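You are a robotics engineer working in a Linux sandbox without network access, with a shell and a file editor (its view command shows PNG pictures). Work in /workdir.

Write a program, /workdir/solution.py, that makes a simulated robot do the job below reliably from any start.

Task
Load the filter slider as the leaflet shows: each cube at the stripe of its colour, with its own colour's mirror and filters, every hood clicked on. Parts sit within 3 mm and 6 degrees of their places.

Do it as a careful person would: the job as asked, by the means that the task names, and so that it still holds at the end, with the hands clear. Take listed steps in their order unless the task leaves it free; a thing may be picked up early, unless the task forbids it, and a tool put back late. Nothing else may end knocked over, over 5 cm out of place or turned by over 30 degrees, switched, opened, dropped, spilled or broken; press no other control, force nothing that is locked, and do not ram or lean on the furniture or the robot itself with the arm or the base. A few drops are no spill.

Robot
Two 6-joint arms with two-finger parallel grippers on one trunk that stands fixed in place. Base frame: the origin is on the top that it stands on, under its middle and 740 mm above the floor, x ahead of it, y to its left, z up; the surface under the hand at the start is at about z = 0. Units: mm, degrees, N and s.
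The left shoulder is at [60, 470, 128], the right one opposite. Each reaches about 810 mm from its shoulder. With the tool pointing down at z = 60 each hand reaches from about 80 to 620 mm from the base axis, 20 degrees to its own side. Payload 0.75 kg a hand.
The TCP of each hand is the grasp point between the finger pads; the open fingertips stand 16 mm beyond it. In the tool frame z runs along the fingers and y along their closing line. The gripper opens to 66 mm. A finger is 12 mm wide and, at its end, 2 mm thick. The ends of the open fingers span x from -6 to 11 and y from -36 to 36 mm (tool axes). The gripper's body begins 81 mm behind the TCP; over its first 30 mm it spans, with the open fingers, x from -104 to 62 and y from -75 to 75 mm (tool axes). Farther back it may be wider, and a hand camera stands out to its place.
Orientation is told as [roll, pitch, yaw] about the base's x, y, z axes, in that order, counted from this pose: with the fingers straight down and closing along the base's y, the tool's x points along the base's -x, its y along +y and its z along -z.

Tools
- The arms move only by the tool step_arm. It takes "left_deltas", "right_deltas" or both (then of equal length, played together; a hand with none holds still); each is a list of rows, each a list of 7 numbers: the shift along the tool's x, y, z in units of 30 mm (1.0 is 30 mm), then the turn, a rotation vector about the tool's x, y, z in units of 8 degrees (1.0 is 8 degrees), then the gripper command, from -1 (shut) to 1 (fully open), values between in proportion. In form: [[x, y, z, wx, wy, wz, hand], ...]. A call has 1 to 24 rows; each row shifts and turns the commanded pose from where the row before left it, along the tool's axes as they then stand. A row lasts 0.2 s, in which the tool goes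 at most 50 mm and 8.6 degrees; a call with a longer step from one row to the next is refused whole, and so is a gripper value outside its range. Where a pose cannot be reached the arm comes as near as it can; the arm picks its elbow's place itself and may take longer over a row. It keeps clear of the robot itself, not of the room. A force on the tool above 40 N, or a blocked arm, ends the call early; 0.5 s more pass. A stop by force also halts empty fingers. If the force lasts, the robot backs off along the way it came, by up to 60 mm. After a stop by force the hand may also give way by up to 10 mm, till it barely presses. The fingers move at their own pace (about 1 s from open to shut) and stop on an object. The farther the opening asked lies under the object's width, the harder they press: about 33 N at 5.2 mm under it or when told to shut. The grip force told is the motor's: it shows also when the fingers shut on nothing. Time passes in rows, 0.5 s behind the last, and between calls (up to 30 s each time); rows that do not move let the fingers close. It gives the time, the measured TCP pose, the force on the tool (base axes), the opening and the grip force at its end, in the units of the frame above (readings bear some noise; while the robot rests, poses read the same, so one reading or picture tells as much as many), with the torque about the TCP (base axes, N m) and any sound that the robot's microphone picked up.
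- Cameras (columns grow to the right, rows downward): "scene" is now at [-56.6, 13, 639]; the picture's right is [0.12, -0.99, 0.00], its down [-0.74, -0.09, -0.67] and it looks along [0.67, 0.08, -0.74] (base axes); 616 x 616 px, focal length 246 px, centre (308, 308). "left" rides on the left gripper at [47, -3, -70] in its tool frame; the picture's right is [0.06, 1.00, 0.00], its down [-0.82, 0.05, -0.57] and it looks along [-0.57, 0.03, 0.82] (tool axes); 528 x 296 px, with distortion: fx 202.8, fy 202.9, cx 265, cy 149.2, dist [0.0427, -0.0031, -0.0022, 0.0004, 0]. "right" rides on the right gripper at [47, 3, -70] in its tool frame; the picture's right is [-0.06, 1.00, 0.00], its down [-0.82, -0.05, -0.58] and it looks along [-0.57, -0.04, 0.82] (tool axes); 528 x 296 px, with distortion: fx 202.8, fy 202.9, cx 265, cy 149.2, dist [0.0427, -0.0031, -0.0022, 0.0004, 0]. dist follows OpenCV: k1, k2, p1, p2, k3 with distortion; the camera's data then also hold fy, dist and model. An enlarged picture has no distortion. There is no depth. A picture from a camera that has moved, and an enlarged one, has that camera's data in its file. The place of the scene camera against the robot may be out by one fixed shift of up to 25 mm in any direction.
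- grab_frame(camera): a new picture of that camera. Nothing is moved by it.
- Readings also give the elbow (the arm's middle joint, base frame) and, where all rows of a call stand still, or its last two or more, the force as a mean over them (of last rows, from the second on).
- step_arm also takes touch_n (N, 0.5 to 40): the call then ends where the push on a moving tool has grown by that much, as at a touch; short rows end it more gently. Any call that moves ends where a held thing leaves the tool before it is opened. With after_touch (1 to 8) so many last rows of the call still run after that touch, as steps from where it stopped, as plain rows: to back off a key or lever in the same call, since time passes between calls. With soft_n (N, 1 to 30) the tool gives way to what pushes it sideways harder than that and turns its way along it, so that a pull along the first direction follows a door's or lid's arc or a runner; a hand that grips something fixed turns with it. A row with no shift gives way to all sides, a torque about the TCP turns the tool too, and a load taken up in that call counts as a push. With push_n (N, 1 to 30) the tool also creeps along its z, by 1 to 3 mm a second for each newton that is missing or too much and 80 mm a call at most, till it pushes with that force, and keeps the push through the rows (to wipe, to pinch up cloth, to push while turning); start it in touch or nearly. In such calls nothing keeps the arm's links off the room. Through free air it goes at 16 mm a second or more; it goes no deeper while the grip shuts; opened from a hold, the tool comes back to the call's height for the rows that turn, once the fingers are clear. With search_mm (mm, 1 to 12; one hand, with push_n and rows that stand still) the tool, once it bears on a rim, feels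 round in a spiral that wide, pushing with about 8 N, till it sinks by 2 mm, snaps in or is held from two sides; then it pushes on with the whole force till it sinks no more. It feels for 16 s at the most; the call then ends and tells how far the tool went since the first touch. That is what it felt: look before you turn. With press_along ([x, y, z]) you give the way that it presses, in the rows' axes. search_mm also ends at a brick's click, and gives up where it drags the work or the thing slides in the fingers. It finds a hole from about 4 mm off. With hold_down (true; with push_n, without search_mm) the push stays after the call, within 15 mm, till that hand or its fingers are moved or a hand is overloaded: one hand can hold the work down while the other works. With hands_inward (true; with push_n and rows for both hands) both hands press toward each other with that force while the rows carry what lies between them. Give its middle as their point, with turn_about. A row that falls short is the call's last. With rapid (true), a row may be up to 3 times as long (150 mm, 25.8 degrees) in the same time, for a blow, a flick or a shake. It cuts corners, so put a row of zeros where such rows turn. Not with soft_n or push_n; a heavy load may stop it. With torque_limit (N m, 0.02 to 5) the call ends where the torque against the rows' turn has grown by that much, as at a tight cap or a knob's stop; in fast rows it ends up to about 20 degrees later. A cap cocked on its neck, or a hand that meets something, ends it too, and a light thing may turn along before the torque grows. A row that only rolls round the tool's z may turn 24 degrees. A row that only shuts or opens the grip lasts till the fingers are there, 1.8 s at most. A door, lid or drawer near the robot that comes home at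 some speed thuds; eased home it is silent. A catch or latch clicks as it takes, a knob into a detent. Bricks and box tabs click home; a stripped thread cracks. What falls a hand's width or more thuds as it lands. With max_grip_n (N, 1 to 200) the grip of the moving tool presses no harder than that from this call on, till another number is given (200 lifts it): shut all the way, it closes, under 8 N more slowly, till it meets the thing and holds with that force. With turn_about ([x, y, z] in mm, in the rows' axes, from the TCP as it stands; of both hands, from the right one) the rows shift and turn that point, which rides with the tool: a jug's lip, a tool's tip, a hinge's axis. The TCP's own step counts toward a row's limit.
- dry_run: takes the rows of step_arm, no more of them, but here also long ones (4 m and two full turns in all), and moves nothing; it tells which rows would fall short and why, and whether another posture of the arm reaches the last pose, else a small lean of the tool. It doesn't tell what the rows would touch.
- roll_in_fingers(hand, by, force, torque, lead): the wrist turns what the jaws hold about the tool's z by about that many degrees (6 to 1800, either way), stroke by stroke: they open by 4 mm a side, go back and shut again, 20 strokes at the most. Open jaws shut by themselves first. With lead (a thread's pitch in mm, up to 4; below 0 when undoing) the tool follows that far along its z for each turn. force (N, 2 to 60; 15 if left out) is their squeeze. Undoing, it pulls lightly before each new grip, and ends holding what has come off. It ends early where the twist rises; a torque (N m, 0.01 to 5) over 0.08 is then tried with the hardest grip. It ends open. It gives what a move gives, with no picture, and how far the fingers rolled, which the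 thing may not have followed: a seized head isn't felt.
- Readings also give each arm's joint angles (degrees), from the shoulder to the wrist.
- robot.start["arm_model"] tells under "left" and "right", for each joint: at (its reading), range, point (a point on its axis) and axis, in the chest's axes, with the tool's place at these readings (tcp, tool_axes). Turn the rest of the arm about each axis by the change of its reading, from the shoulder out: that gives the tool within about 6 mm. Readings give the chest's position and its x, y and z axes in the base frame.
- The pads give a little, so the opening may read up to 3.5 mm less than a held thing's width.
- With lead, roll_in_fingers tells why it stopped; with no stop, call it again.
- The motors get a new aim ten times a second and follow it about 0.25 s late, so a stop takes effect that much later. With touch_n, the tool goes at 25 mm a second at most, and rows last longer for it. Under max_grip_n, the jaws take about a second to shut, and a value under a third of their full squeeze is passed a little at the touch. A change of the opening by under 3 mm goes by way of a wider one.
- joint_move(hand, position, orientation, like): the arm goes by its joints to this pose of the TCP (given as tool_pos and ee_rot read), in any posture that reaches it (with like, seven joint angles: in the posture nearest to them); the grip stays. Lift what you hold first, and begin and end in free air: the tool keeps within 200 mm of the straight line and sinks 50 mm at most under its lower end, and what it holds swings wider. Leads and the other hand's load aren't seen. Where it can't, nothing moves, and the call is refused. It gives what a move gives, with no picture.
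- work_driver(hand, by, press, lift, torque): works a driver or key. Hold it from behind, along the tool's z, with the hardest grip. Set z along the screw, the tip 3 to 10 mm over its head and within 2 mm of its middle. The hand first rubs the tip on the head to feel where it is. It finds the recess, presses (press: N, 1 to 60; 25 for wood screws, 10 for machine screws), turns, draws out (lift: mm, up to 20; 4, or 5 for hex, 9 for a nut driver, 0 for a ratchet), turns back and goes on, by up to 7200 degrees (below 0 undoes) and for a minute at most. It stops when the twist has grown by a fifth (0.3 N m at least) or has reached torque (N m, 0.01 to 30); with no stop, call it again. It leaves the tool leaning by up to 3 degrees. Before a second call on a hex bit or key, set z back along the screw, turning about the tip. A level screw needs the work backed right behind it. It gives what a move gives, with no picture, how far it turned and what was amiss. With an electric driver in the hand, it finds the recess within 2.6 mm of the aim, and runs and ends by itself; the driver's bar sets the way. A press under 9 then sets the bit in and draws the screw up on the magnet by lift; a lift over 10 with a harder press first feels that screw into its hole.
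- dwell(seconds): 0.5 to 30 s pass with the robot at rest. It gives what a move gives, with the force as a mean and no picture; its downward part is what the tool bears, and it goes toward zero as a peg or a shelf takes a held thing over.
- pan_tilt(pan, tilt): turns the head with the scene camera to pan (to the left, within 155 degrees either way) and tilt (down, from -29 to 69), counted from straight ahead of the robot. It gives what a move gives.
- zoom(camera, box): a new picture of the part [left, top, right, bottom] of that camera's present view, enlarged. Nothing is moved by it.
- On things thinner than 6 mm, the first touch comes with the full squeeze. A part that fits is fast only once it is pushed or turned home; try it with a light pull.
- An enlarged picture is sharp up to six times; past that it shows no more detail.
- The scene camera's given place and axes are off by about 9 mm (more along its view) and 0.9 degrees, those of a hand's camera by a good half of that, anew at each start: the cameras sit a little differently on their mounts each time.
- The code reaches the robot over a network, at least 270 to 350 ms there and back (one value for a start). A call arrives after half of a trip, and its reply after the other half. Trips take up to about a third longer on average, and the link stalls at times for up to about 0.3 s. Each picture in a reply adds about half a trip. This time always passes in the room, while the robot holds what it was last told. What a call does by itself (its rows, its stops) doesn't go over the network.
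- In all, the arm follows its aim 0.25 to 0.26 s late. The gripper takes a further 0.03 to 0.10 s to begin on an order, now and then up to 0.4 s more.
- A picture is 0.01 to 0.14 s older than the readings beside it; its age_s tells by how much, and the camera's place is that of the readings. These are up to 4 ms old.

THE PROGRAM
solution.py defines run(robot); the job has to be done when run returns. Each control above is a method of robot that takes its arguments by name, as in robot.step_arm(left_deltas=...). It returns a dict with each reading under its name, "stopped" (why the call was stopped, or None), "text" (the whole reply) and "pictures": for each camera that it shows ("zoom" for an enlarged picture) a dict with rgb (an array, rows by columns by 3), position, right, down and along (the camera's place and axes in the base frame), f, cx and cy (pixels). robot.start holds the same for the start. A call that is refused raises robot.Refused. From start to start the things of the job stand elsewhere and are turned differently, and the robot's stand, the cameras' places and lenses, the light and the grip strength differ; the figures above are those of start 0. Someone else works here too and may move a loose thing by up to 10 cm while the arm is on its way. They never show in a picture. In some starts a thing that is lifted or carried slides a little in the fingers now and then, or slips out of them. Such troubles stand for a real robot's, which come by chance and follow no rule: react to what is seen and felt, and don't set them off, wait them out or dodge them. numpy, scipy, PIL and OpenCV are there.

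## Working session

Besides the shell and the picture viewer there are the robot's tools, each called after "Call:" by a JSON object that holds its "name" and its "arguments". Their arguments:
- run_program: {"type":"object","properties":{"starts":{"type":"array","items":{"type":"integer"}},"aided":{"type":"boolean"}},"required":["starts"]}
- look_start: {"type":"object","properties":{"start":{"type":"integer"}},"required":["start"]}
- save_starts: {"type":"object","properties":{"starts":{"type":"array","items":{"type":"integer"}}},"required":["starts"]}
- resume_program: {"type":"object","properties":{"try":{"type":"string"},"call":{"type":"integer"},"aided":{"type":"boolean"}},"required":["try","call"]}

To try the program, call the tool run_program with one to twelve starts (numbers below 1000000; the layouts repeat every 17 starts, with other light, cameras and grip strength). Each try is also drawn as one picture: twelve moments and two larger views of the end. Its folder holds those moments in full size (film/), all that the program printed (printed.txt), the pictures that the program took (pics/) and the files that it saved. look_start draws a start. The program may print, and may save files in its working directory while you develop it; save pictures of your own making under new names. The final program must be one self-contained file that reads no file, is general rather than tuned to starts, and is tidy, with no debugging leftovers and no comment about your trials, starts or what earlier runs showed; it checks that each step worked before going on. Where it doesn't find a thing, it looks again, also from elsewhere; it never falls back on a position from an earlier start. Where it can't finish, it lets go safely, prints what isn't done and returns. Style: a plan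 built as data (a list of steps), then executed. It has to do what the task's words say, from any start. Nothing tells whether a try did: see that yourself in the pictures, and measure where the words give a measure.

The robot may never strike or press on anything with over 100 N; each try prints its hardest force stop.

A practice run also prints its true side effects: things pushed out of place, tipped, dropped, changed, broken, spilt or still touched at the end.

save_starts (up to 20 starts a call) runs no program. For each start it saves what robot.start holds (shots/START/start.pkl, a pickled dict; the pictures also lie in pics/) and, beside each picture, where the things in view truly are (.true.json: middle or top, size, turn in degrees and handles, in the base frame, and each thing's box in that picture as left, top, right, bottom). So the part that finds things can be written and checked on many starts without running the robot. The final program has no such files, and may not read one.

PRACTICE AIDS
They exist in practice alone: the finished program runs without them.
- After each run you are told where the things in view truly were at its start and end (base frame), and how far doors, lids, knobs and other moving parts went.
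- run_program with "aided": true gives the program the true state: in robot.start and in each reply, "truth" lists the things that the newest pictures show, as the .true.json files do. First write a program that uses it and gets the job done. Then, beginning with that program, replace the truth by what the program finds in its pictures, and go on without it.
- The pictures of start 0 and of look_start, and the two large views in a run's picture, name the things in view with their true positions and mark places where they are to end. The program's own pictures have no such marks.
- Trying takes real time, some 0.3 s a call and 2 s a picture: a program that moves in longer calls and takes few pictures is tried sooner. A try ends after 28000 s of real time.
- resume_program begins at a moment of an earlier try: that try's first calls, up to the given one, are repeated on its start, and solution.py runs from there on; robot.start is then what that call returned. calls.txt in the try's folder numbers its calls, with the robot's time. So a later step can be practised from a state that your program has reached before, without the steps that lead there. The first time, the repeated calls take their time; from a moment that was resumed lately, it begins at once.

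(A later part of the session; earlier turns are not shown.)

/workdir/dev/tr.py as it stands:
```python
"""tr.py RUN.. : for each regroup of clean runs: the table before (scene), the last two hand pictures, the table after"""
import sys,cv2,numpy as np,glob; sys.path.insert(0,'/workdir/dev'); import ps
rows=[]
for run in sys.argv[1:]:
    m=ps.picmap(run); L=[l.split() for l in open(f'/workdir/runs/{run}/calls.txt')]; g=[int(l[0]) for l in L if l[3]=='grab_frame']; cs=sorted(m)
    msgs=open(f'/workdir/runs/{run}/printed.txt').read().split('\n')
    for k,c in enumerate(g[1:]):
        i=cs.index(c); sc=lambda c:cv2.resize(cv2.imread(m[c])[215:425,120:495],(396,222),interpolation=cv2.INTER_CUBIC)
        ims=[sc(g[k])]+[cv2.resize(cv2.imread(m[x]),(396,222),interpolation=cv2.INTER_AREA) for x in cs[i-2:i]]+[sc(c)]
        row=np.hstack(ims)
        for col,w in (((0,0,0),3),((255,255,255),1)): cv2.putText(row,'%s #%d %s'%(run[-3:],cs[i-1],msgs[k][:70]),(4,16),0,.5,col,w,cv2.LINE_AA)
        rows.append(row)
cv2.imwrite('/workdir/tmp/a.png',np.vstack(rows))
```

View /workdir/tmp/a.png

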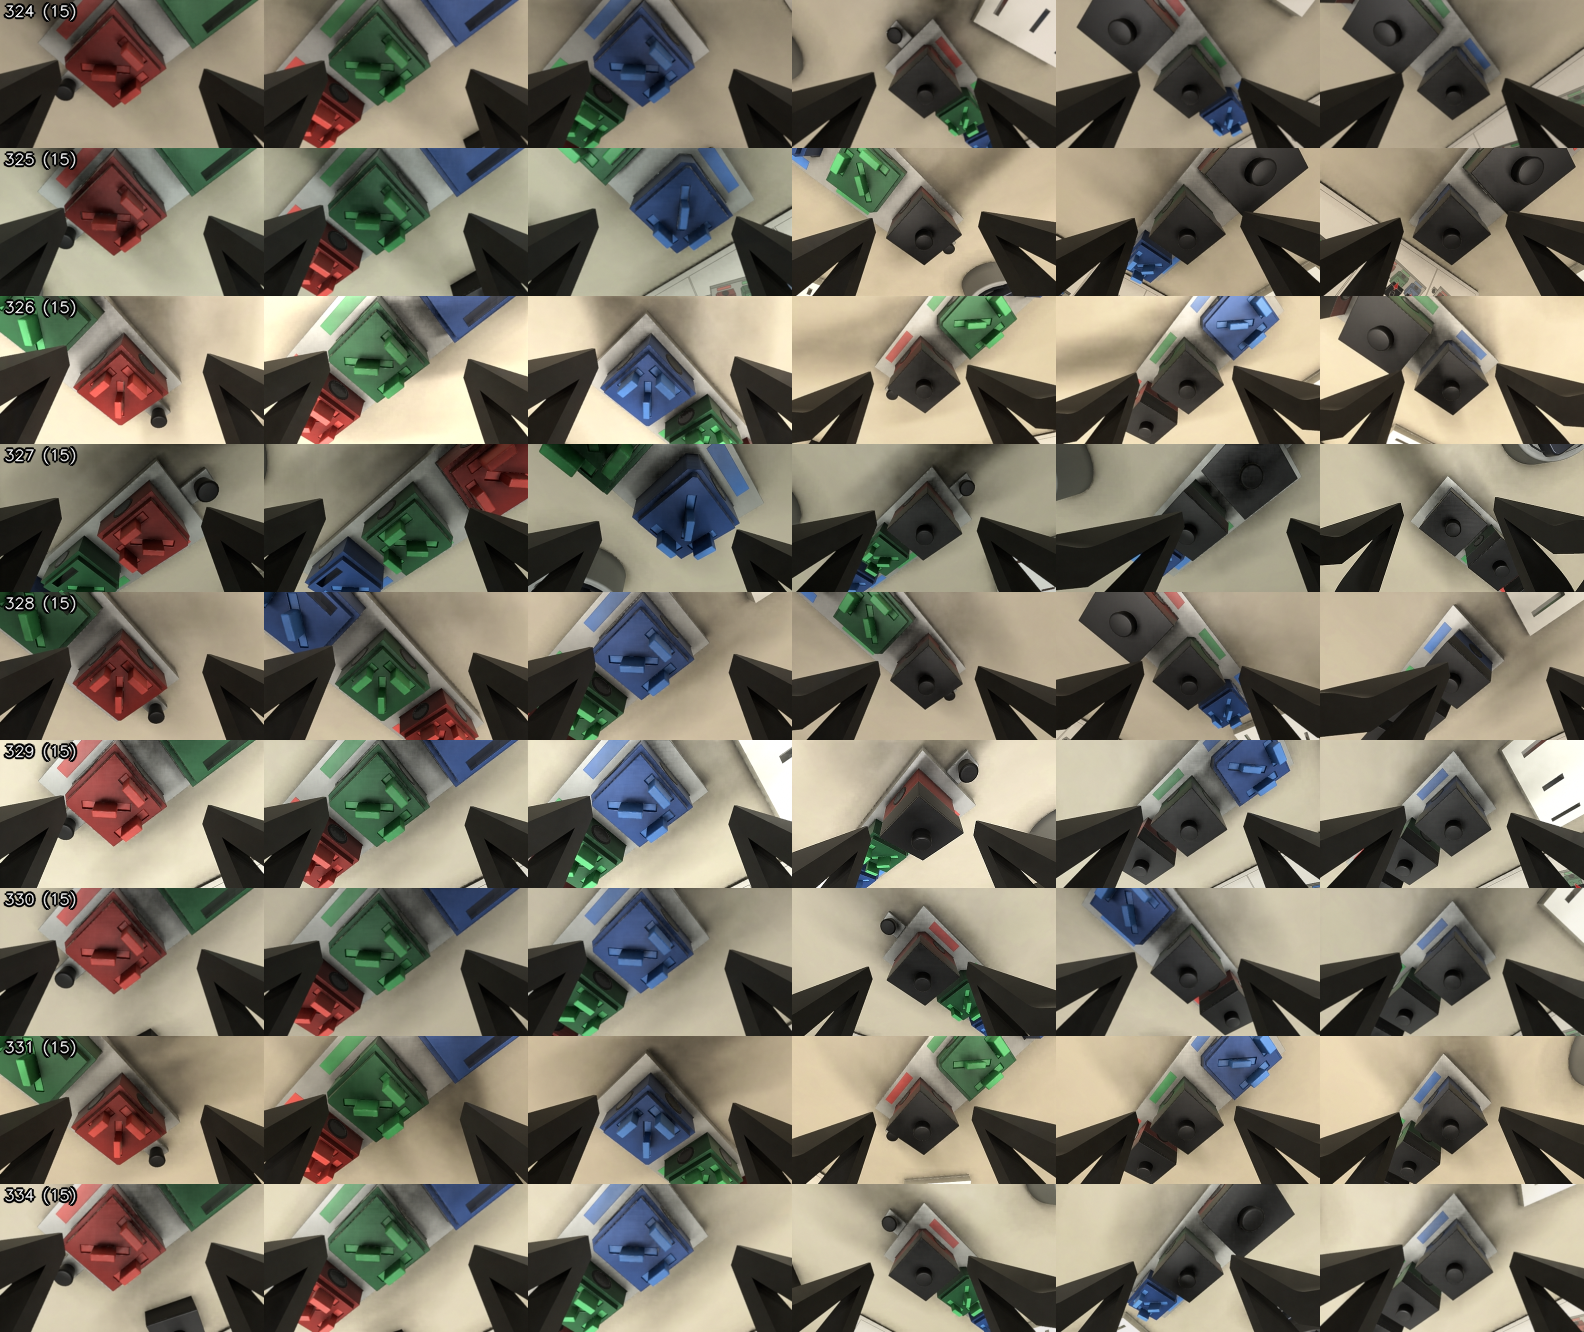

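View /workdir/tmp/b.png

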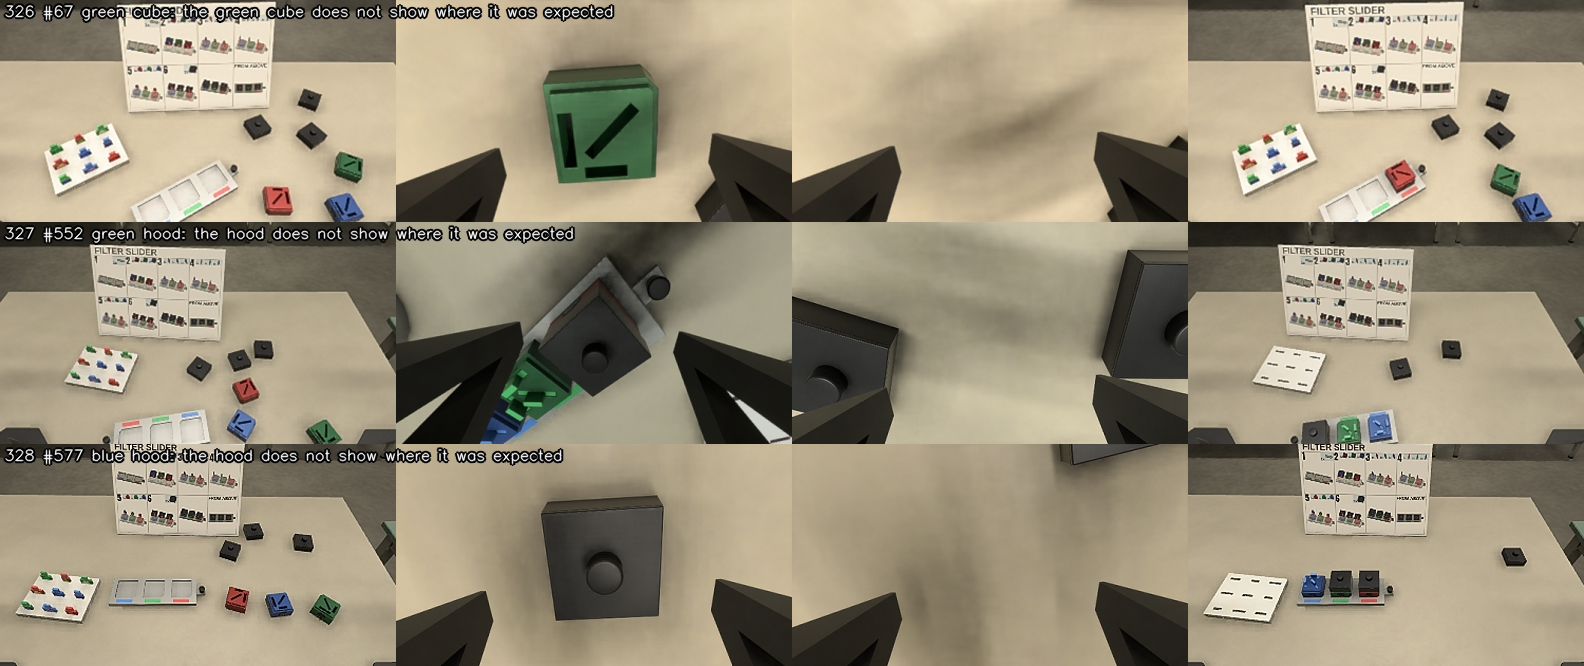

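Call:
{"name": "run_program", "arguments": {"starts": [332,333,335,336,337,338,339,340]}}

```text
start 332: the program ran to its end; ended at 1296 s after 657 calls; force stops 0; side effects: none; picture: runs/026_start332/film.png
truly, at the start (base frame, mm): filter slider middle [305.0, 80.0, 13.0], turned -1.0 degrees; filter cube middle [315.0, -271.0, 18.0], turned -15.0 degrees; mirror middle [171.0, 313.0, 27.0], turned -97.0 degrees; narrow filter middle [211.0, 247.0, 27.0], turned -97.0 degrees; wide filter middle [219.0, 306.0, 27.0], turned -97.0 degrees; filter cube middle [329.0, -449.0, 18.0], turned 33.0 degrees; mirror middle [259.0, 241.0, 27.0], turned -97.0 degrees; narrow filter middle [178.0, 372.0, 27.0], turned -97.0 degrees; wide filter middle [274.0, 360.0, 27.0], turned -97.0 degrees; filter cube middle [402.0, -33.0, 18.0], turned -157.0 degrees; mirror middle [226.0, 366.0, 27.0], turned -97.0 degrees; narrow filter middle [266.0, 300.0, 27.0], turned -97.0 degrees; wide filter middle [163.0, 253.0, 27.0], turned -97.0 degrees; light hood middle [299.0, -63.0, 19.0], turned 8.0 degrees; light hood middle [458.0, -207.0, 19.0], turned 55.0 degrees; light hood middle [497.0, -348.0, 19.0], turned -114.0 degrees
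truly, at the end (base frame, mm): filter slider middle [306.0, 81.0, 13.0], turned -1.0 degrees; filter cube middle [215.0, 88.0, 27.0], turned -1.0 degrees; filter cube middle [293.0, 87.0, 27.0], turned 0.0 degrees; filter cube middle [371.0, 86.0, 27.0], turned -1.0 degrees; light hood middle [371.0, 86.0, 58.0], turned -1.0 degrees; light hood middle [293.0, 87.0, 58.0], turned 0.0 degrees; light hood middle [215.0, 88.0, 58.0], turned 179.0 degrees; optics holder middle [218.0, 307.0, 9.0], turned -97.0 degrees
green cube: the green cube does not go into its place
The slider is loaded.

start 333: the program ran to its end; ended at 1198 s after 589 calls; force stops 0; side effects: none; picture: runs/026_start333/film.png
truly, at the start (base frame, mm): filter slider middle [313.0, -6.0, 13.0], turned 84.0 degrees; filter cube middle [285.0, -294.0, 18.0], turned 15.0 degrees; mirror middle [261.0, 285.0, 27.0], turned -66.0 degrees; narrow filter middle [329.0, 250.0, 27.0], turned -66.0 degrees; wide filter middle [305.0, 305.0, 27.0], turned -66.0 degrees; filter cube middle [283.0, -406.0, 18.0], turned 70.0 degrees; mirror middle [373.0, 269.0, 27.0], turned -66.0 degrees; narrow filter middle [237.0, 340.0, 27.0], turned -66.0 degrees; wide filter middle [324.0, 379.0, 27.0], turned -66.0 degrees; filter cube middle [201.0, -84.0, 18.0], turned -162.0 degrees; mirror middle [281.0, 360.0, 27.0], turned -66.0 degrees; narrow filter middle [349.0, 324.0, 27.0], turned -66.0 degrees; wide filter middle [285.0, 230.0, 27.0], turned -66.0 degrees; light hood middle [292.0, -200.0, 19.0], turned 69.0 degrees; light hood middle [420.0, -329.0, 19.0], turned 53.0 degrees; light hood middle [409.0, -482.0, 19.0], turned 129.0 degrees
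truly, at the end (base frame, mm): filter slider middle [313.0, -6.0, 13.0], turned 84.0 degrees; filter cube middle [299.0, -96.0, 27.0], turned 84.0 degrees; narrow filter middle [297.0, -115.0, 37.0], turned 174.0 degrees; filter cube middle [307.0, -19.0, 27.0], turned 84.0 degrees; mirror middle [310.0, -16.0, 37.0], turned 39.0 degrees; wide filter middle [288.0, -17.0, 37.0], turned 84.0 degrees; filter cube middle [314.0, 58.0, 27.0], turned 84.0 degrees; narrow filter middle [313.0, 40.0, 37.0], turned 174.0 degrees; light hood middle [314.0, 58.0, 58.0], turned 84.0 degrees; light hood middle [307.0, -19.0, 58.0], turned 84.0 degrees; light hood middle [299.0, -96.0, 58.0], turned 174.0 degrees; optics holder middle [303.0, 305.0, 9.0], turned -65.0 degrees
The slider is loaded.

start 335: the program ran to its end; ended at 1367 s after 676 calls; force stops 0; side effects: none; picture: runs/026_start335/film.png
truly, at the start (base frame, mm): filter slider middle [285.0, 84.0, 13.0], turned 117.0 degrees; filter cube middle [372.0, -259.0, 18.0], turned 0.0 degrees; mirror middle [397.0, 372.0, 27.0], turned -76.0 degrees; narrow filter middle [458.0, 326.0, 27.0], turned -76.0 degrees; wide filter middle [443.0, 384.0, 27.0], turned -76.0 degrees; filter cube middle [252.0, -357.0, 18.0], turned 81.0 degrees; mirror middle [505.0, 338.0, 27.0], turned -76.0 degrees; narrow filter middle [382.0, 431.0, 27.0], turned -76.0 degrees; wide filter middle [475.0, 454.0, 27.0], turned -76.0 degrees; filter cube middle [278.0, -138.0, 18.0], turned -173.0 degrees; mirror middle [428.0, 442.0, 27.0], turned -76.0 degrees; narrow filter middle [490.0, 396.0, 27.0], turned -76.0 degrees; wide filter middle [412.0, 314.0, 27.0], turned -76.0 degrees; light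 hood middle [473.0, -88.0, 19.0], turned 108.0 degrees; light hood middle [379.0, -169.0, 19.0], turned 8.0 degrees; light hood middle [436.0, -368.0, 19.0], turned 19.0 degrees
truly, at the end (base frame, mm): filter slider middle [285.0, 85.0, 13.0], turned 117.0 degrees; filter cube middle [321.0, 1.0, 27.0], turned 117.0 degrees; mirror middle [323.0, 5.0, 37.0], turned 72.0 degrees; narrow filter middle [330.0, -16.0, 37.0], turned -153.0 degrees; wide filter middle [304.0, -7.0, 37.0], turned 118.0 degrees; filter cube middle [286.0, 71.0, 27.0], turned 117.0 degrees; mirror middle [287.0, 75.0, 37.0], turned 72.0 degrees; narrow filter middle [295.0, 54.0, 37.0], turned -153.0 degrees; wide filter middle [269.0, 62.0, 37.0], turned 119.0 degrees; filter cube middle [250.0, 140.0, 27.0], turned 117.0 degrees; mirror middle [251.0, 145.0, 37.0], turned 72.0 degrees; narrow filter middle [259.0, 123.0, 37.0], turned -153.0 degrees; wide filter middle [233.0, 131.0, 37.0], turned 118.0 degrees; light hood middle [250.0, 140.0, 58.0], turned -153.0 degrees; light hood middle [286.0, 71.0, 58.0], turned 117.0 degrees; light hood middle [321.0, 1.0, 58.0], turned 118.0 degrees
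red cube: the red cube does not show where it was expected
red cube: the red cube does not go into its place
green hood: the green cube does not show where it was expected
The slider is loaded.

start 336: the program ran to its end; ended at 1366 s after 691 calls; force stops 0; side effects: none; picture: runs/026_start336/film.png
truly, at the start (base frame, mm): filter slider middle [318.0, 117.0, 13.0], turned -81.0 degrees; filter cube middle [422.0, -206.0, 18.0], turned -91.0 degrees; mirror middle [385.0, 368.0, 27.0], turned -71.0 degrees; narrow filter middle [450.0, 327.0, 27.0], turned -71.0 degrees; wide filter middle [430.0, 384.0, 27.0], turned -71.0 degrees; filter cube middle [213.0, -364.0, 18.0], turned 27.0 degrees; mirror middle [495.0, 343.0, 27.0], turned -71.0 degrees; narrow filter middle [365.0, 425.0, 27.0], turned -71.0 degrees; wide filter middle [455.0, 457.0, 27.0], turned -71.0 degrees; filter cube middle [289.0, -101.0, 18.0], turned -145.0 degrees; mirror middle [410.0, 441.0, 27.0], turned -71.0 degrees; narrow filter middle [475.0, 400.0, 27.0], turned -71.0 degrees; wide filter middle [404.0, 312.0, 27.0], turned -71.0 degrees; light hood middle [450.0, 54.0, 19.0], turned -46.0 degrees; light hood middle [537.0, -225.0, 19.0], turned 57.0 degrees; light hood middle [444.0, -388.0, 19.0], turned -53.0 degrees
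truly, at the end (base frame, mm): filter slider middle [318.0, 117.0, 13.0], turned -81.0 degrees; filter cube middle [309.0, 208.0, 27.0], turned -80.0 degrees; mirror middle [306.0, 203.0, 37.0], turned -125.0 degrees; narrow filter middle [306.0, 226.0, 37.0], turned 10.0 degrees; wide filter middle [328.0, 211.0, 37.0], turned -80.0 degrees; filter cube middle [322.0, 131.0, 27.0], turned -80.0 degrees; mirror middle [319.0, 127.0, 37.0], turned -125.0 degrees; narrow filter middle [319.0, 149.0, 37.0], turned 10.0 degrees; filter cube middle [334.0, 54.0, 27.0], turned -81.0 degrees; mirror middle [332.0, 50.0, 37.0], turned -126.0 degrees; narrow filter middle [331.0, 73.0, 37.0], turned 10.0 degrees; wide filter middle [353.0, 58.0, 37.0], turned -81.0 degrees; light hood middle [334.0, 54.0, 58.0], turned -171.0 degrees; light hood middle [322.0, 131.0, 58.0], turned -80.0 degrees; light hood middle [309.0, 208.0, 58.0], turned -171.0 degrees; optics holder middle [430.0, 384.0, 9.0], turned -71.0 degrees
red cube: the red cube does not go into its place
The slider is loaded.

start 337: the program ran to its end; ended at 1215 s after 608 calls; force stops 0; side effects: none; picture: runs/026_start337/film.png
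truly, at the start (base frame, mm): filter slider middle [300.0, 3.0, 13.0], turned -78.0 degrees; filter cube middle [293.0, -321.0, 18.0], turned 35.0 degrees; mirror middle [339.0, 287.0, 27.0], turned -108.0 degrees; narrow filter middle [366.0, 215.0, 27.0], turned -108.0 degrees; wide filter middle [385.0, 272.0, 27.0], turned -108.0 degrees; filter cube middle [215.0, -429.0, 18.0], turned -91.0 degrees; mirror middle [411.0, 200.0, 27.0], turned -108.0 degrees; narrow filter middle [358.0, 344.0, 27.0], turned -108.0 degrees; wide filter middle [449.0, 314.0, 27.0], turned -108.0 degrees; filter cube middle [235.0, -221.0, 18.0], turned 173.0 degrees; mirror middle [403.0, 329.0, 27.0], turned -108.0 degrees; narrow filter middle [430.0, 257.0, 27.0], turned -108.0 degrees; wide filter middle [320.0, 230.0, 27.0], turned -108.0 degrees; light hood middle [436.0, -132.0, 19.0], turned -65.0 degrees; light hood middle [390.0, -290.0, 19.0], turned 87.0 degrees; light hood middle [445.0, -370.0, 19.0], turned -75.0 degrees
truly, at the end (base frame, mm): filter slider middle [300.0, 3.0, 13.0], turned -78.0 degrees; filter cube middle [287.0, 93.0, 27.0], turned -78.0 degrees; mirror middle [284.0, 89.0, 37.0], turned -123.0 degrees; narrow filter middle [283.0, 111.0, 37.0], turned 12.0 degrees; wide filter middle [306.0, 96.0, 37.0], turned -78.0 degrees; filter cube middle [303.0, 16.0, 27.0], turned -78.0 degrees; mirror middle [300.0, 12.0, 37.0], turned -123.0 degrees; narrow filter middle [299.0, 35.0, 37.0], turned 12.0 degrees; wide filter middle [322.0, 21.0, 37.0], turned -78.0 degrees; filter cube middle [319.0, -60.0, 27.0], turned -78.0 degrees; mirror middle [317.0, -64.0, 37.0], turned -123.0 degrees; narrow filter middle [315.0, -41.0, 37.0],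 turned 12.0 degrees; wide filter middle [338.0, -56.0, 37.0], turned -78.0 degrees; light hood middle [319.0, -60.0, 58.0], turned -168.0 degrees; light hood middle [303.0, 16.0, 58.0], turned -78.0 degrees; light hood middle [287.0, 93.0, 58.0], turned -168.0 degrees
The slider is loaded.

start 338: the program ran to its end; ended at 1116 s after 544 calls; force stops 0; side effects: none; picture: runs/026_start338/film.png
truly, at the start (base frame, mm): filter slider middle [288.0, 9.0, 13.0], turned -170.0 degrees; filter cube middle [268.0, -235.0, 18.0], turned 11.0 degrees; mirror middle [196.0, 213.0, 27.0], turned -61.0 degrees; narrow filter middle [267.0, 183.0, 27.0], turned -61.0 degrees; wide filter middle [238.0, 235.0, 27.0], turned -61.0 degrees; filter cube middle [374.0, -303.0, 18.0], turned -96.0 degrees; mirror middle [309.0, 206.0, 27.0], turned -61.0 degrees; narrow filter middle [167.0, 265.0, 27.0], turned -61.0 degrees; wide filter middle [252.0, 311.0, 27.0], turned -61.0 degrees; filter cube middle [285.0, -128.0, 18.0], turned -102.0 degrees; mirror middle [210.0, 288.0, 27.0], turned -61.0 degrees; narrow filter middle [280.0, 258.0, 27.0], turned -61.0 degrees; wide filter middle [225.0, 160.0, 27.0], turned -61.0 degrees; light hood middle [428.0, -118.0, 19.0], turned -130.0 degrees; light hood middle [503.0, -274.0, 19.0], turned 121.0 degrees; light hood middle [302.0, -420.0, 19.0], turned 0.0 degrees
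truly, at the end (base frame, mm): filter slider middle [288.0, 9.0, 13.0], turned -170.0 degrees; filter cube middle [379.0, 18.0, 27.0], turned -170.0 degrees; filter cube middle [302.0, 5.0, 27.0], turned -170.0 degrees; mirror middle [298.0, 8.0, 37.0], turned 145.0 degrees; filter cube middle [225.0, -8.0, 27.0], turned -170.0 degrees; light hood middle [225.0, -8.0, 58.0], turned 10.0 degrees; light hood middle [302.0, 5.0, 58.0], turned -80.0 degrees; light hood middle [379.0, 18.0, 58.0], turned -170.0 degrees; optics holder middle [238.0, 236.0, 9.0], turned -61.0 degrees
blue hood: the hood does not show where it was expected
The slider is loaded.

start 339: the program ran to its end; ended at 1203 s after 564 calls; force stops 0; side effects: none; picture: runs/026_start339/film.png
truly, at the start (base frame, mm): filter slider middle [261.0, 50.0, 13.0], turned -91.0 degrees; filter cube middle [174.0, -152.0, 18.0], turned 0.0 degrees; mirror middle [163.0, 328.0, 27.0], turned -112.0 degrees; narrow filter middle [186.0, 254.0, 27.0], turned -112.0 degrees; wide filter middle [208.0, 310.0, 27.0], turned -112.0 degrees; filter cube middle [239.0, -304.0, 18.0], turned -51.0 degrees; mirror middle [230.0, 237.0, 27.0], turned -112.0 degrees; narrow filter middle [185.0, 383.0, 27.0], turned -112.0 degrees; wide filter middle [275.0, 348.0, 27.0], turned -112.0 degrees; filter cube middle [328.0, -178.0, 18.0], turned -172.0 degrees; mirror middle [230.0, 366.0, 27.0], turned -112.0 degrees; narrow filter middle [252.0, 292.0, 27.0], turned -112.0 degrees; wide filter middle [141.0, 272.0, 27.0], turned -112.0 degrees; light hood middle [372.0, -46.0, 19.0], turned 169.0 degrees; light hood middle [448.0, -179.0, 19.0], turned 97.0 degrees; light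 hood middle [330.0, -269.0, 19.0], turned -77.0 degrees
truly, at the end (base frame, mm): filter slider middle [261.0, 49.0, 13.0], turned -91.0 degrees; filter cube middle [269.0, 140.0, 27.0], turned -91.0 degrees; filter cube middle [268.0, 63.0, 27.0], turned -91.0 degrees; filter cube middle [266.0, -16.0, 27.0], turned -91.0 degrees; light hood middle [266.0, -16.0, 58.0], turned 89.0 degrees; light hood middle [268.0, 63.0, 58.0], turned -1.0 degrees; light hood middle [269.0, 140.0, 58.0], turned 179.0 degrees; optics holder middle [208.0, 310.0, 9.0], turned -112.0 degrees
red hood: the hood does not show where it was expected
The slider is loaded.

start 340: the program ran to its end; ended at 1196 s after 578 calls; force stops 0; side effects: none; picture: runs/026_start340/film.png
truly, at the start (base frame, mm): filter slider middle [278.0, 113.0, 13.0], turned 126.0 degrees; filter cube middle [239.0, -243.0, 18.0], turned -38.0 degrees; mirror middle [326.0, 386.0, 27.0], turned -95.0 degrees; narrow filter middle [368.0, 322.0, 27.0], turned -95.0 degrees; wide filter middle [373.0, 382.0, 27.0], turned -95.0 degrees; filter cube middle [342.0, -312.0, 18.0], turned -153.0 degrees; mirror middle [415.0, 317.0, 27.0], turned -95.0 degrees; narrow filter middle [331.0, 446.0, 27.0], turned -95.0 degrees; wide filter middle [427.0, 437.0, 27.0], turned -95.0 degrees; filter cube middle [314.0, -72.0, 18.0], turned 155.0 degrees; mirror middle [379.0, 442.0, 27.0], turned -95.0 degrees; narrow filter middle [421.0, 377.0, 27.0], turned -95.0 degrees; wide filter middle [320.0, 327.0, 27.0], turned -95.0 degrees; light hood middle [417.0, -99.0, 19.0], turned -119.0 degrees; light hood middle [514.0, -125.0, 19.0], turned 98.0 degrees; light hood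 middle [571.0, -296.0, 19.0], turned 62.0 degrees
truly, at the end (base frame, mm): filter slider middle [278.0, 113.0, 13.0], turned 126.0 degrees; filter cube middle [326.0, 36.0, 27.0], turned 126.0 degrees; mirror middle [327.0, 41.0, 37.0], turned 81.0 degrees; narrow filter middle [338.0, 20.0, 37.0], turned -144.0 degrees; wide filter middle [311.0, 25.0, 37.0], turned 127.0 degrees; filter cube middle [280.0, 99.0, 27.0], turned 126.0 degrees; mirror middle [281.0, 104.0, 37.0], turned 81.0 degrees; narrow filter middle [292.0, 84.0, 37.0], turned -144.0 degrees; wide filter middle [265.0, 88.0, 37.0], turned 126.0 degrees; filter cube middle [234.0, 162.0, 27.0], turned 126.0 degrees; mirror middle [235.0, 167.0, 37.0], turned 81.0 degrees; narrow filter middle [245.0, 147.0, 37.0], turned -144.0 degrees; wide filter middle [219.0, 151.0, 37.0], turned 126.0 degrees; light hood middle [234.0, 162.0, 58.0], turned -54.0 degrees; light hood middle [280.0, 99.0, 58.0], turned -144.0 degrees; light hood middle [326.0, 36.0, 58.0], turned 126.0 degrees
blue cube: the slider does not show where it was expected
The slider is loaded.
```

```bash
cd /workdir && python dev/tr.py 026_start332 026_start335 026_start336 026_start338 026_start339 026_start340 && cp tmp/a.png tmp/b.png; python dev/fin.py 026 332:306,81,-1 333:313,-6,84 335:285,85,117 336:318,117,-81 337:300,3,-78 338:288,9,-170 339:261,49,-91 340:278,113,126
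```

```text
(no output)
```

View /workdir/tmp/a.png

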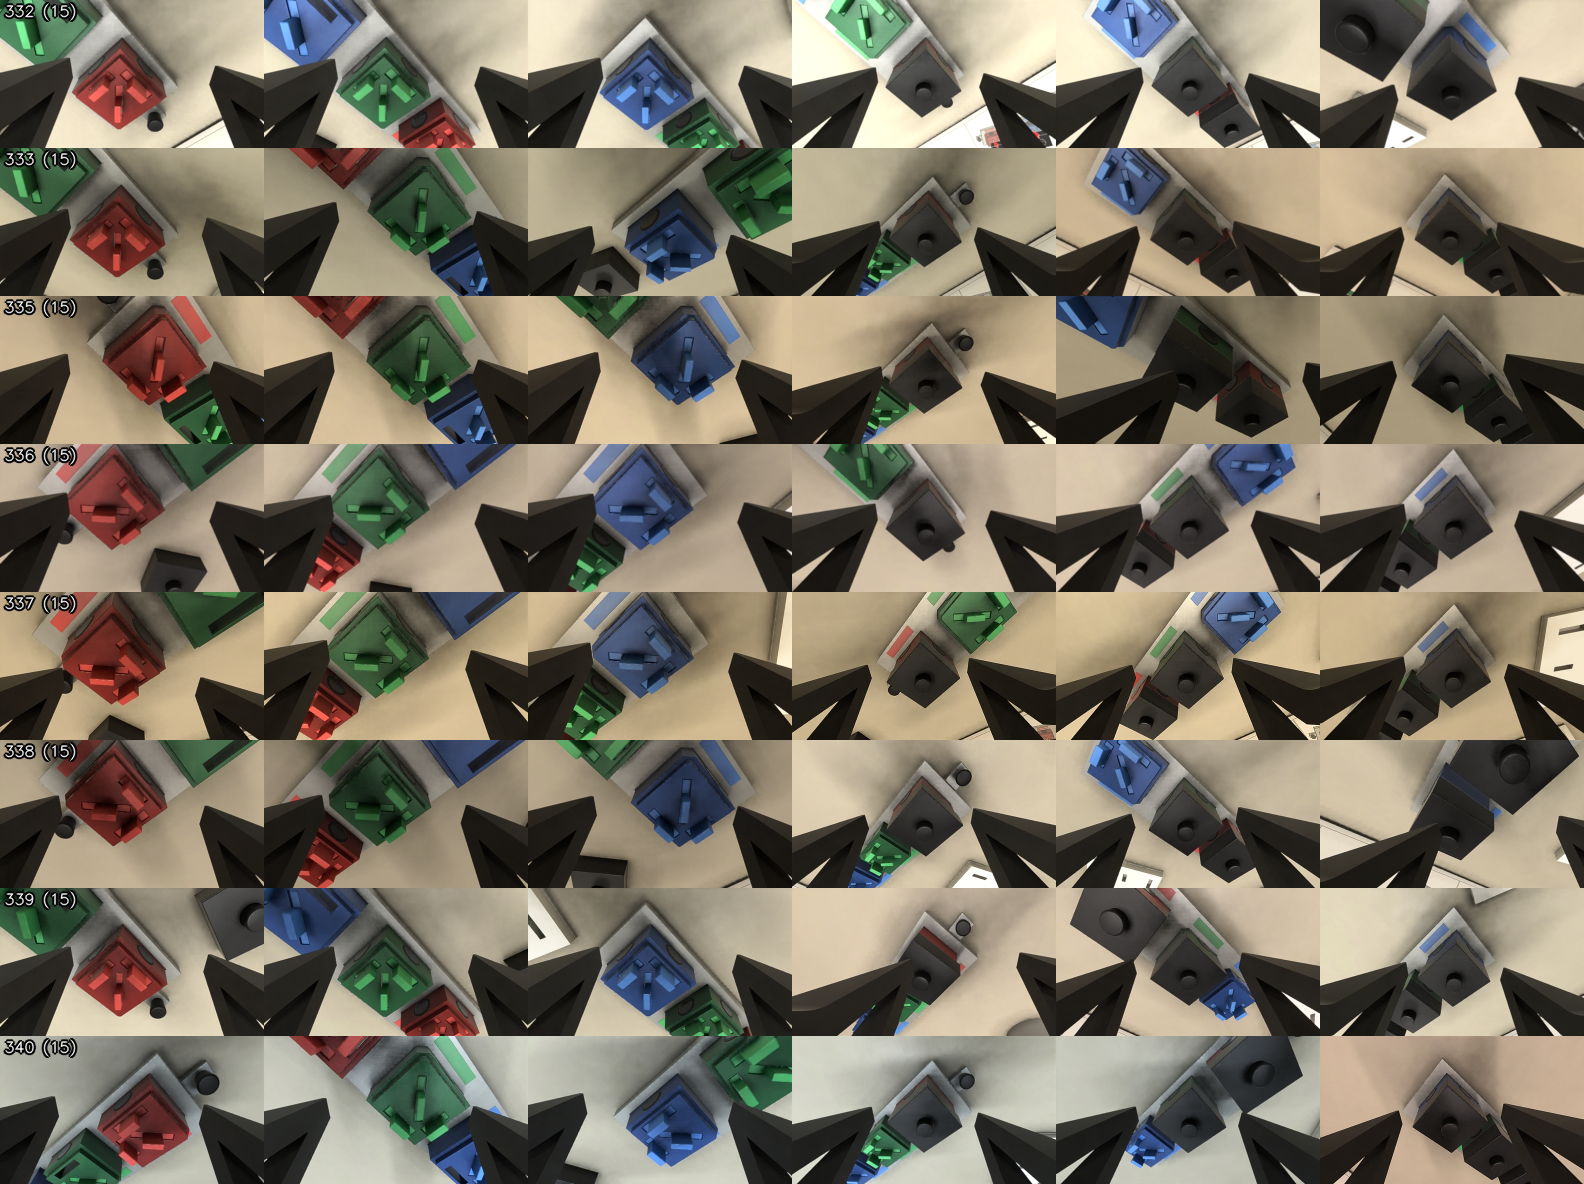

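View /workdir/tmp/b.png

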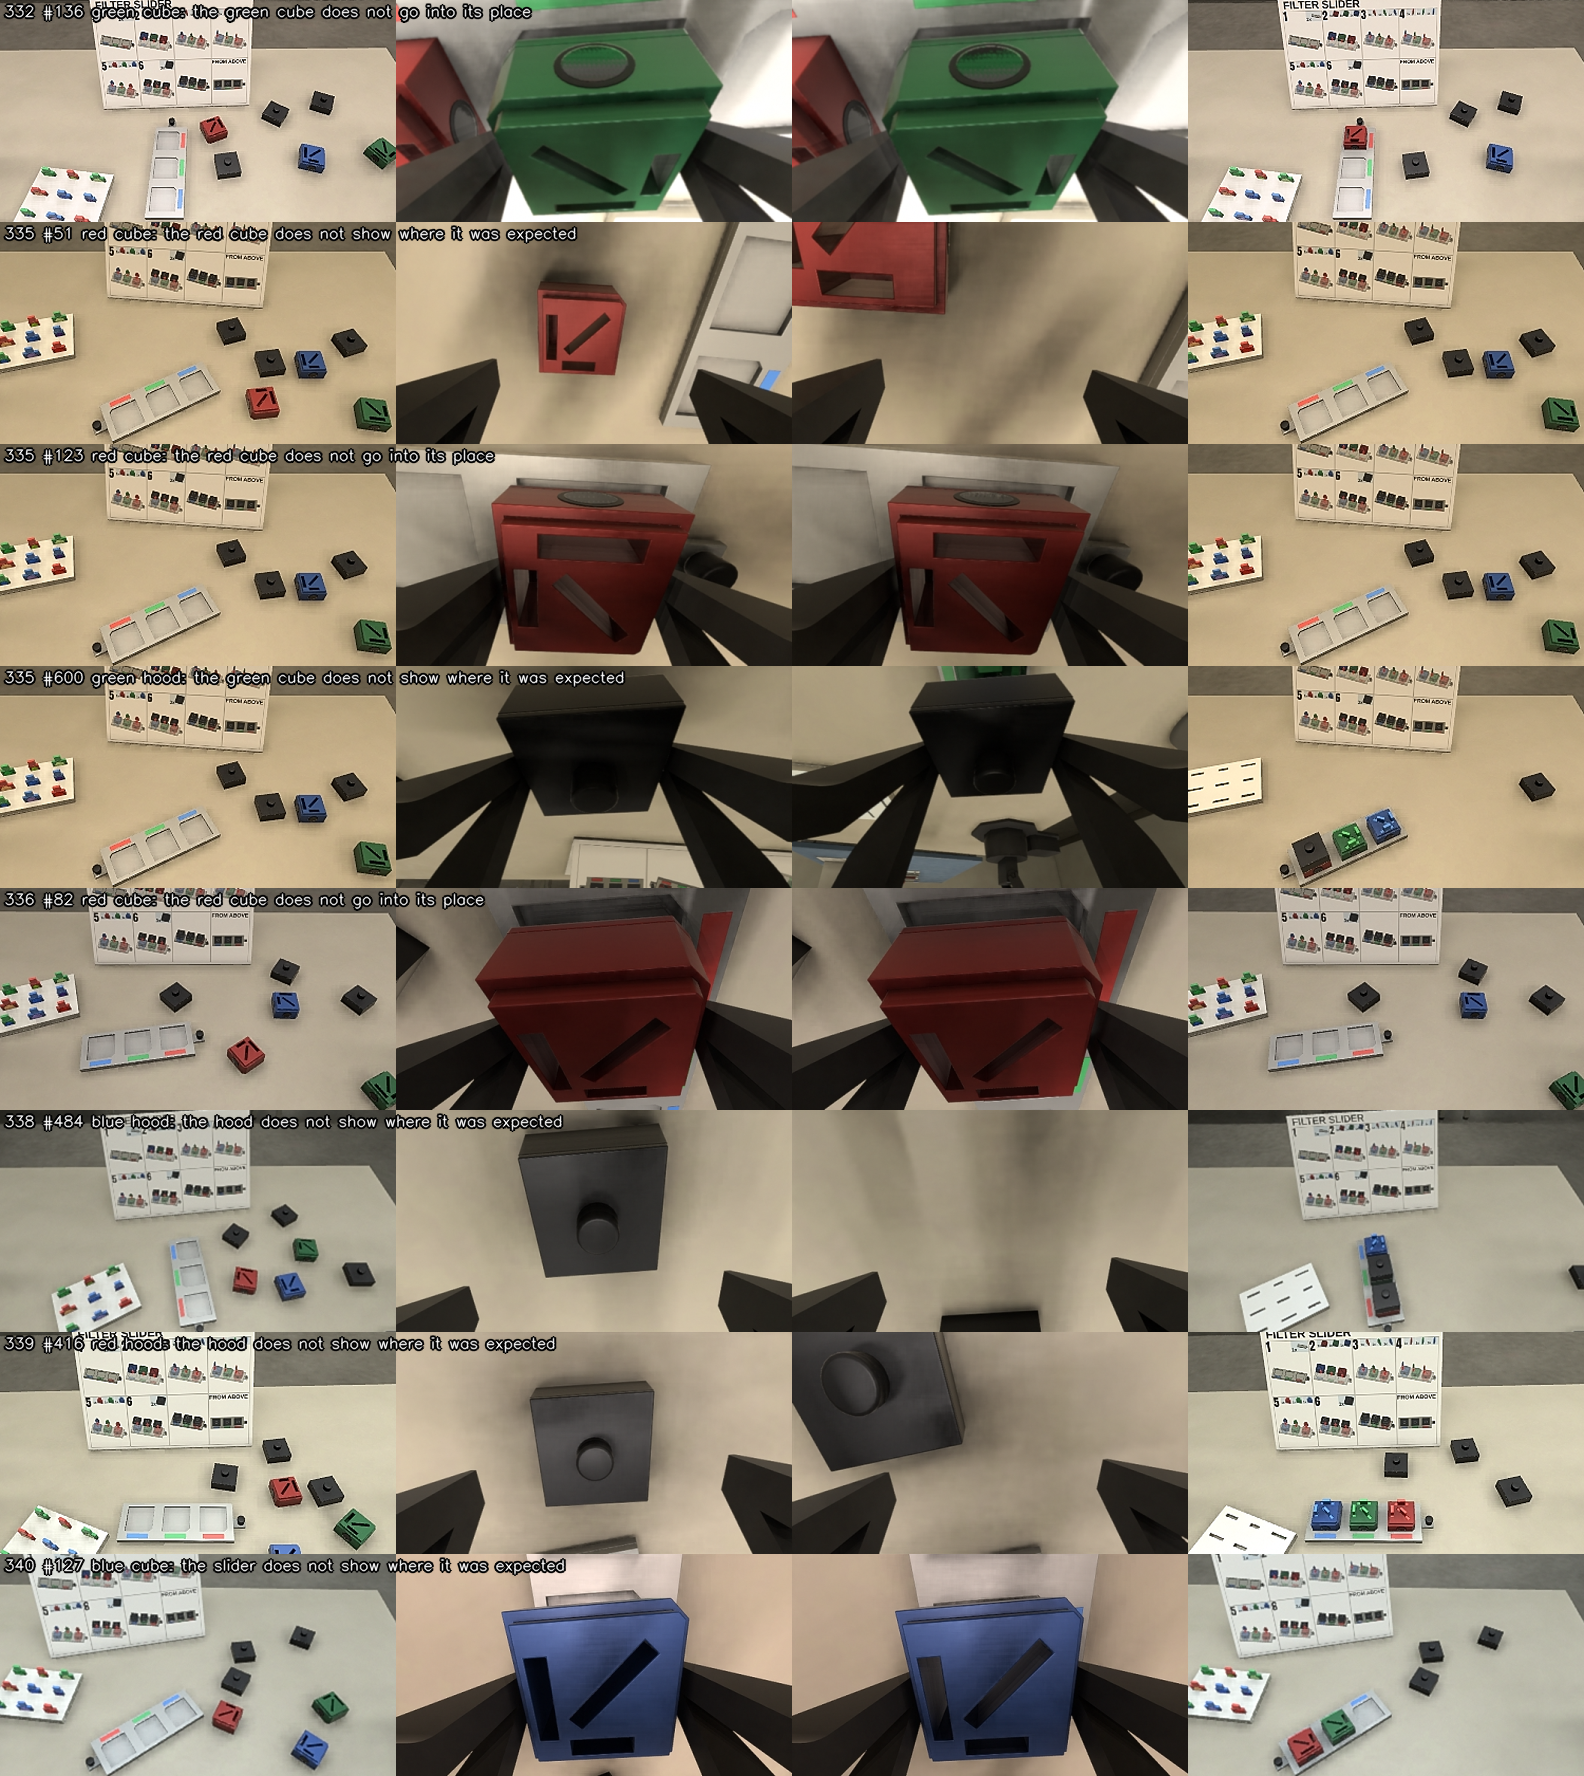

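```bash
cd /workdir && grep -l "does not go into" runs/*/printed.txt | while read f; do echo $f $(grep -h "does not go into" $f | cut -c1-70 | sort | uniq -c); done; cat dev/hooks.py; cat dev/build.py; ls dev
```

```text
runs/014_start102/printed.txt 1 t=317 green mirror: the green mirror does not go into its place
runs/015_start205/printed.txt 1 t=996 blue wide filter: the blue wide filter does not go into its plac
runs/019_start300/printed.txt 1 blue hood: the hood does not go into its place
runs/020_start242/printed.txt 1 t=1588 blue hood: the hood does not go into its place 1 t=1683 blue hood: the hood does not go into its place
runs/026_start332/printed.txt 1 green cube: the green cube does not go into its place
runs/026_start335/printed.txt 1 red cube: the red cube does not go into its place
runs/026_start336/printed.txt 1 red cube: the red cube does not go into its place
# ---- dev hooks
import sys as _sys; _sys.path.insert(0,'/workdir/dev')
import devlog as _dl, os as _os
np.set_printoptions(precision=2,suppress=True,linewidth=200)
_last={}; _n=[0]
_print=print; _txt=[]
def print(*a,**k):
    if not _txt: _txt.append(open('dev.txt','w'))
    _print(*a,**k,file=_txt[0],flush=True)
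    if a and isinstance(a[0],str) and a[0][:1].isalpha(): _print('t=%d'%_last.get('t',0),*a,**k)
_fit0=fit
def fit(pictures,bodies,*a,**k):
    _fit0(pictures,bodies,*a,**k); _last['fit']=(pictures[0],bodies)
def _draw(pic,bodies,scale=1.5,text=''):
    im=cv2.resize(pic.rgb,None,fx=scale,fy=scale,interpolation=cv2.INTER_CUBIC)
    for b in bodies:
        if not b.matched: continue
        i,l,uv,n,side=edge_samples(pic,b,bodies)
        if not len(i): continue
        off,tr=seek_edges(pic,uv,n,side,3)
        for p,o,t in zip(uv,off,tr):
            cv2.circle(im,tuple(np.rint(((p+.5)*scale-.5)*16).astype(int)),16,(255,255,0) if t>.25 and abs(o)<1.1 else (255,0,255),-1,cv2.LINE_AA,4)
    for c,w in (((0,0,0),3),((255,255,255),1)): cv2.putText(im,text,(4,16),0,.5,c,w,cv2.LINE_AA)
    return im
def _save(tag):
    if 'fit' not in _last: return
    _os.makedirs('ov',exist_ok=True); _n[0]+=1; pic,bodies=_last['fit']
    t='%d %s '%(_n[0],tag)+' '.join('%d/%d'%(b.found,b.seen) for b in bodies if b.matched)
    cv2.imwrite('ov/%03d.jpg'%_n[0],_draw(pic,bodies,text=t)[...,::-1],[cv2.IMWRITE_JPEG_QUALITY,88]); return t
def _tw(T): e=log(T); return np.r_[e[:3],e[3:]/DEG]
def _wrap(cls,name):
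    f0=getattr(cls,name)
    def f(self,*a,**k):
        try: return f0(self,*a,**k)
        finally: print('     ',_save(name+' '+' '.join(str(x) for x in a if isinstance(x,Thing))),_state())
    setattr(cls,name,f)
def _snap(w):
    ix=lambda o:None if o is None else ('arm',w.arms.index(o)) if isinstance(o,Arm) else 'chart' if o is w.chart else w.things.index(o)
    return dict(arms=[{k:copy.deepcopy(v) for k,v in vars(a).items() if k not in('robot','lens','reply')} for a in w.arms],
        things=[dict(vars(t),parent=ix(t.parent)) for t in w.things],rows=[(ix(o),r) for o,r in w.rows.items()],doubt=w.doubt.copy(),chart=w.chart.local,pockets=w.pockets)
def _case(cls,name):
    f0=getattr(cls,name)
    def f(self,arm,thing,*a):
        self.robot.note('case',dict(fn=name,n=_n[0]+1,world=_snap(self),arm=self.arms.index(arm),thing=self.things.index(thing),args=a))
        r=f0(self,arm,thing,*a)
        if name=='see_seated': print('     SEAT',None if r is None else _tw(r),thing.clicked,_last.get('beats'))
        return r
    setattr(cls,name,f)
_beats0=Body.beats
def _beats(self,o):
    _last['beats']='%d/%d vs %d/%d'%(self.found,self.seen,o.found,o.seen); return _beats0(self,o)
Body.beats=_beats
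_held0=World.see_held
def _held(self,arm,picture):
    t=self.held(arm); b=t.local; _last['beats']=None
    try: return _held0(self,arm,picture)
    finally:
        d=_tw(inv(b)@t.local)
        if _last['beats'] or np.abs(d).max()>1.5: print('       HELD change',d,_last['beats'])
World.see_held=_held
for _m in ('see','see_seated'): _case(World,_m); _wrap(World,_m)
_send0=Arm.send
def _send(self,aims):
    b=self.joints.copy()
    try: _send0(self,aims)
    finally:
        _last['t']=self.reply['time']; _last['arm']=self
        self.robot.note('send',dict(side=self.side,aims=np.array(aims),before=b,after=self.joints.copy(),offsets=self.offsets.copy()))
        for l in self.reply['text'].split('\n'):
            if 'sound' in l or 'click' in l or 'heard' in l: print('    SOUND',l)
Arm.send=_send

def _state():
    a=_last['arm']; return 't %.0f gap %.1f F %s'%(a.reply['time'],a.gap,a.reply[a.side+'_force'])
def _trace(cls,name,after=None):
    f0=getattr(cls,name)
    def f(self,*a,**k):
        print('  >',name,*[str(x) if isinstance(x,Thing) else x.side if isinstance(x,Arm) else '%s%s w %d'%('P' if x.proper else 'R',np.r_[x.tip[:3,3],x.tip[:3,2]].round(1),x.width) if isinstance(x,Grip) else ' '.join(x) if isinstance(x,Step) else '' for x in a],'t=%d'%_last.get('t',0))
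        r=f0(self,*a,**k)
        if after: after(self,*a)
        return r
    setattr(cls,name,f)
_trace(Job,'do'); _trace(Job,'take',lambda s,arm,t,g:print('     held',_save('held'),_tw(g.tip@t.local),'gap',arm.gap,'offsets',arm.offsets))
_trace(Job,'hand_over',lambda s,g,arm,t,gr,w:print('     held',_save('held'),_tw(gr.tip@t.local),'gap',arm.gap,'offsets',arm.offsets)); _trace(Job,'hunt',lambda s,t:print('     FOUND',t,t.pose[:3,3],'up',t.pose[2,:3])); _trace(Job,'press_again'); _trace(Job,'insert'); _trace(Job,'lay'); _trace(Job,'inspect')
_trace(Job,'regroup',lambda s,st:print('     map',[(str(t),'lost' if t.lost else t.pose[:3,3].round().tolist()) for t in s.world.things if t.parent is None]))
_lower0=Job.lower
def _lower(self,arm,thing,where,*a):
    _lower0(self,arm,thing,where,*a); print('       lower miss',_tw(inv(where)@thing.pose),_state())
Job.lower=_lower
_settle0=Arm.settle
def _settle(self,goal,tol,tool=np.eye(4),tries=6):
    t0=self.reply["time"]; _settle0(self,goal,tol,tool,tries); ok=np.abs(log(inv(goal)@self.pose@tool)/tol).max()<=1; print("       settle",ok,'%.0fs'%(self.reply['time']-t0),_tw(inv(goal)@self.pose@tool)); return ok
Arm.settle=_settle
_look0=Hunt.look
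def _look(self):
    w=self.world; w.robot.note('look',dict(world=_snap(w),arm=w.arms.index(self.arm),thing=w.things.index(self.thing),spot=self.middle[:2],k=len(self.views))); _look0(self)
Hunt.look=_look
_best0=Hunt.best
def _best(self):
    import time; t0=time.process_time(); b=_best0(self); tr=self.arm.robot.grab_frame(camera=self.arm.side).get('truth',[]); mid=apply(b.pose,(0,0,SIZES[self.thing.kind][2]/2))
    tr=[(u['centre'],u['tilt']) for u in tr if self.thing.kind in u['name'] and norm(u['centre'][:2]-self.middle[:2])<60]
    self.world.robot.note('best',dict(truth=tr,pose=b.pose))
    ims=[_draw(p,[b],1,'%s %d/%d'%(self.thing,b.found,b.seen)) for p,_,_ in self.views]; _n[0]+=1; _os.makedirs('ov',exist_ok=True); _dl.sheet(ims,3,'ov/%03d.jpg'%_n[0])
    print('     HUNT',_n[0],self.middle[:2],len(self.views),'views %d/%d=%.2f'%(b.found,b.seen,b.share),mid,'tilt %.0f'%lean_of(b.pose),'truth',tr,'%.0fs'%(time.process_time()-t0)); return b
Hunt.best=_best
_do1=Job.do
def _do(self,step):
    ok=_do1(self,step)
    if not ok:
        print('FAILED',step); self.finish()
        for t in [t for t in self.world.things if t.lost]:
            t.lost=False; t.parent=self.world.leaflet; t.local=shift(100); t.home=t.home if t.kind in OPTICS else None
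    return ok or (step.kind!='cube' and not any(self.world.held(a) for a in self.world.arms))
Job.do=_do
_run0=run
_Robot=_dl.Recorder
def run(robot): _run0(_Robot(robot))
import sys,glob
src='\n\n'.join(open(f).read().rstrip('\n')+'\n' for f in sorted(glob.glob('/workdir/src/*.py')))
for f in sys.argv[1:]: src+='\n\n'+open(f).read()
open('/workdir/solution.py','w').write(src)
__pycache__
build.py
devlog.py
drop.py
exp1.py
exp2.py
exp3.py
exp4.py
exp5.py
exp6.py
exp7.py
exp8.py
fin.py
hooks.py
kin.py
ov.py
pm.py
proto.py
ps.py
tr.py
```

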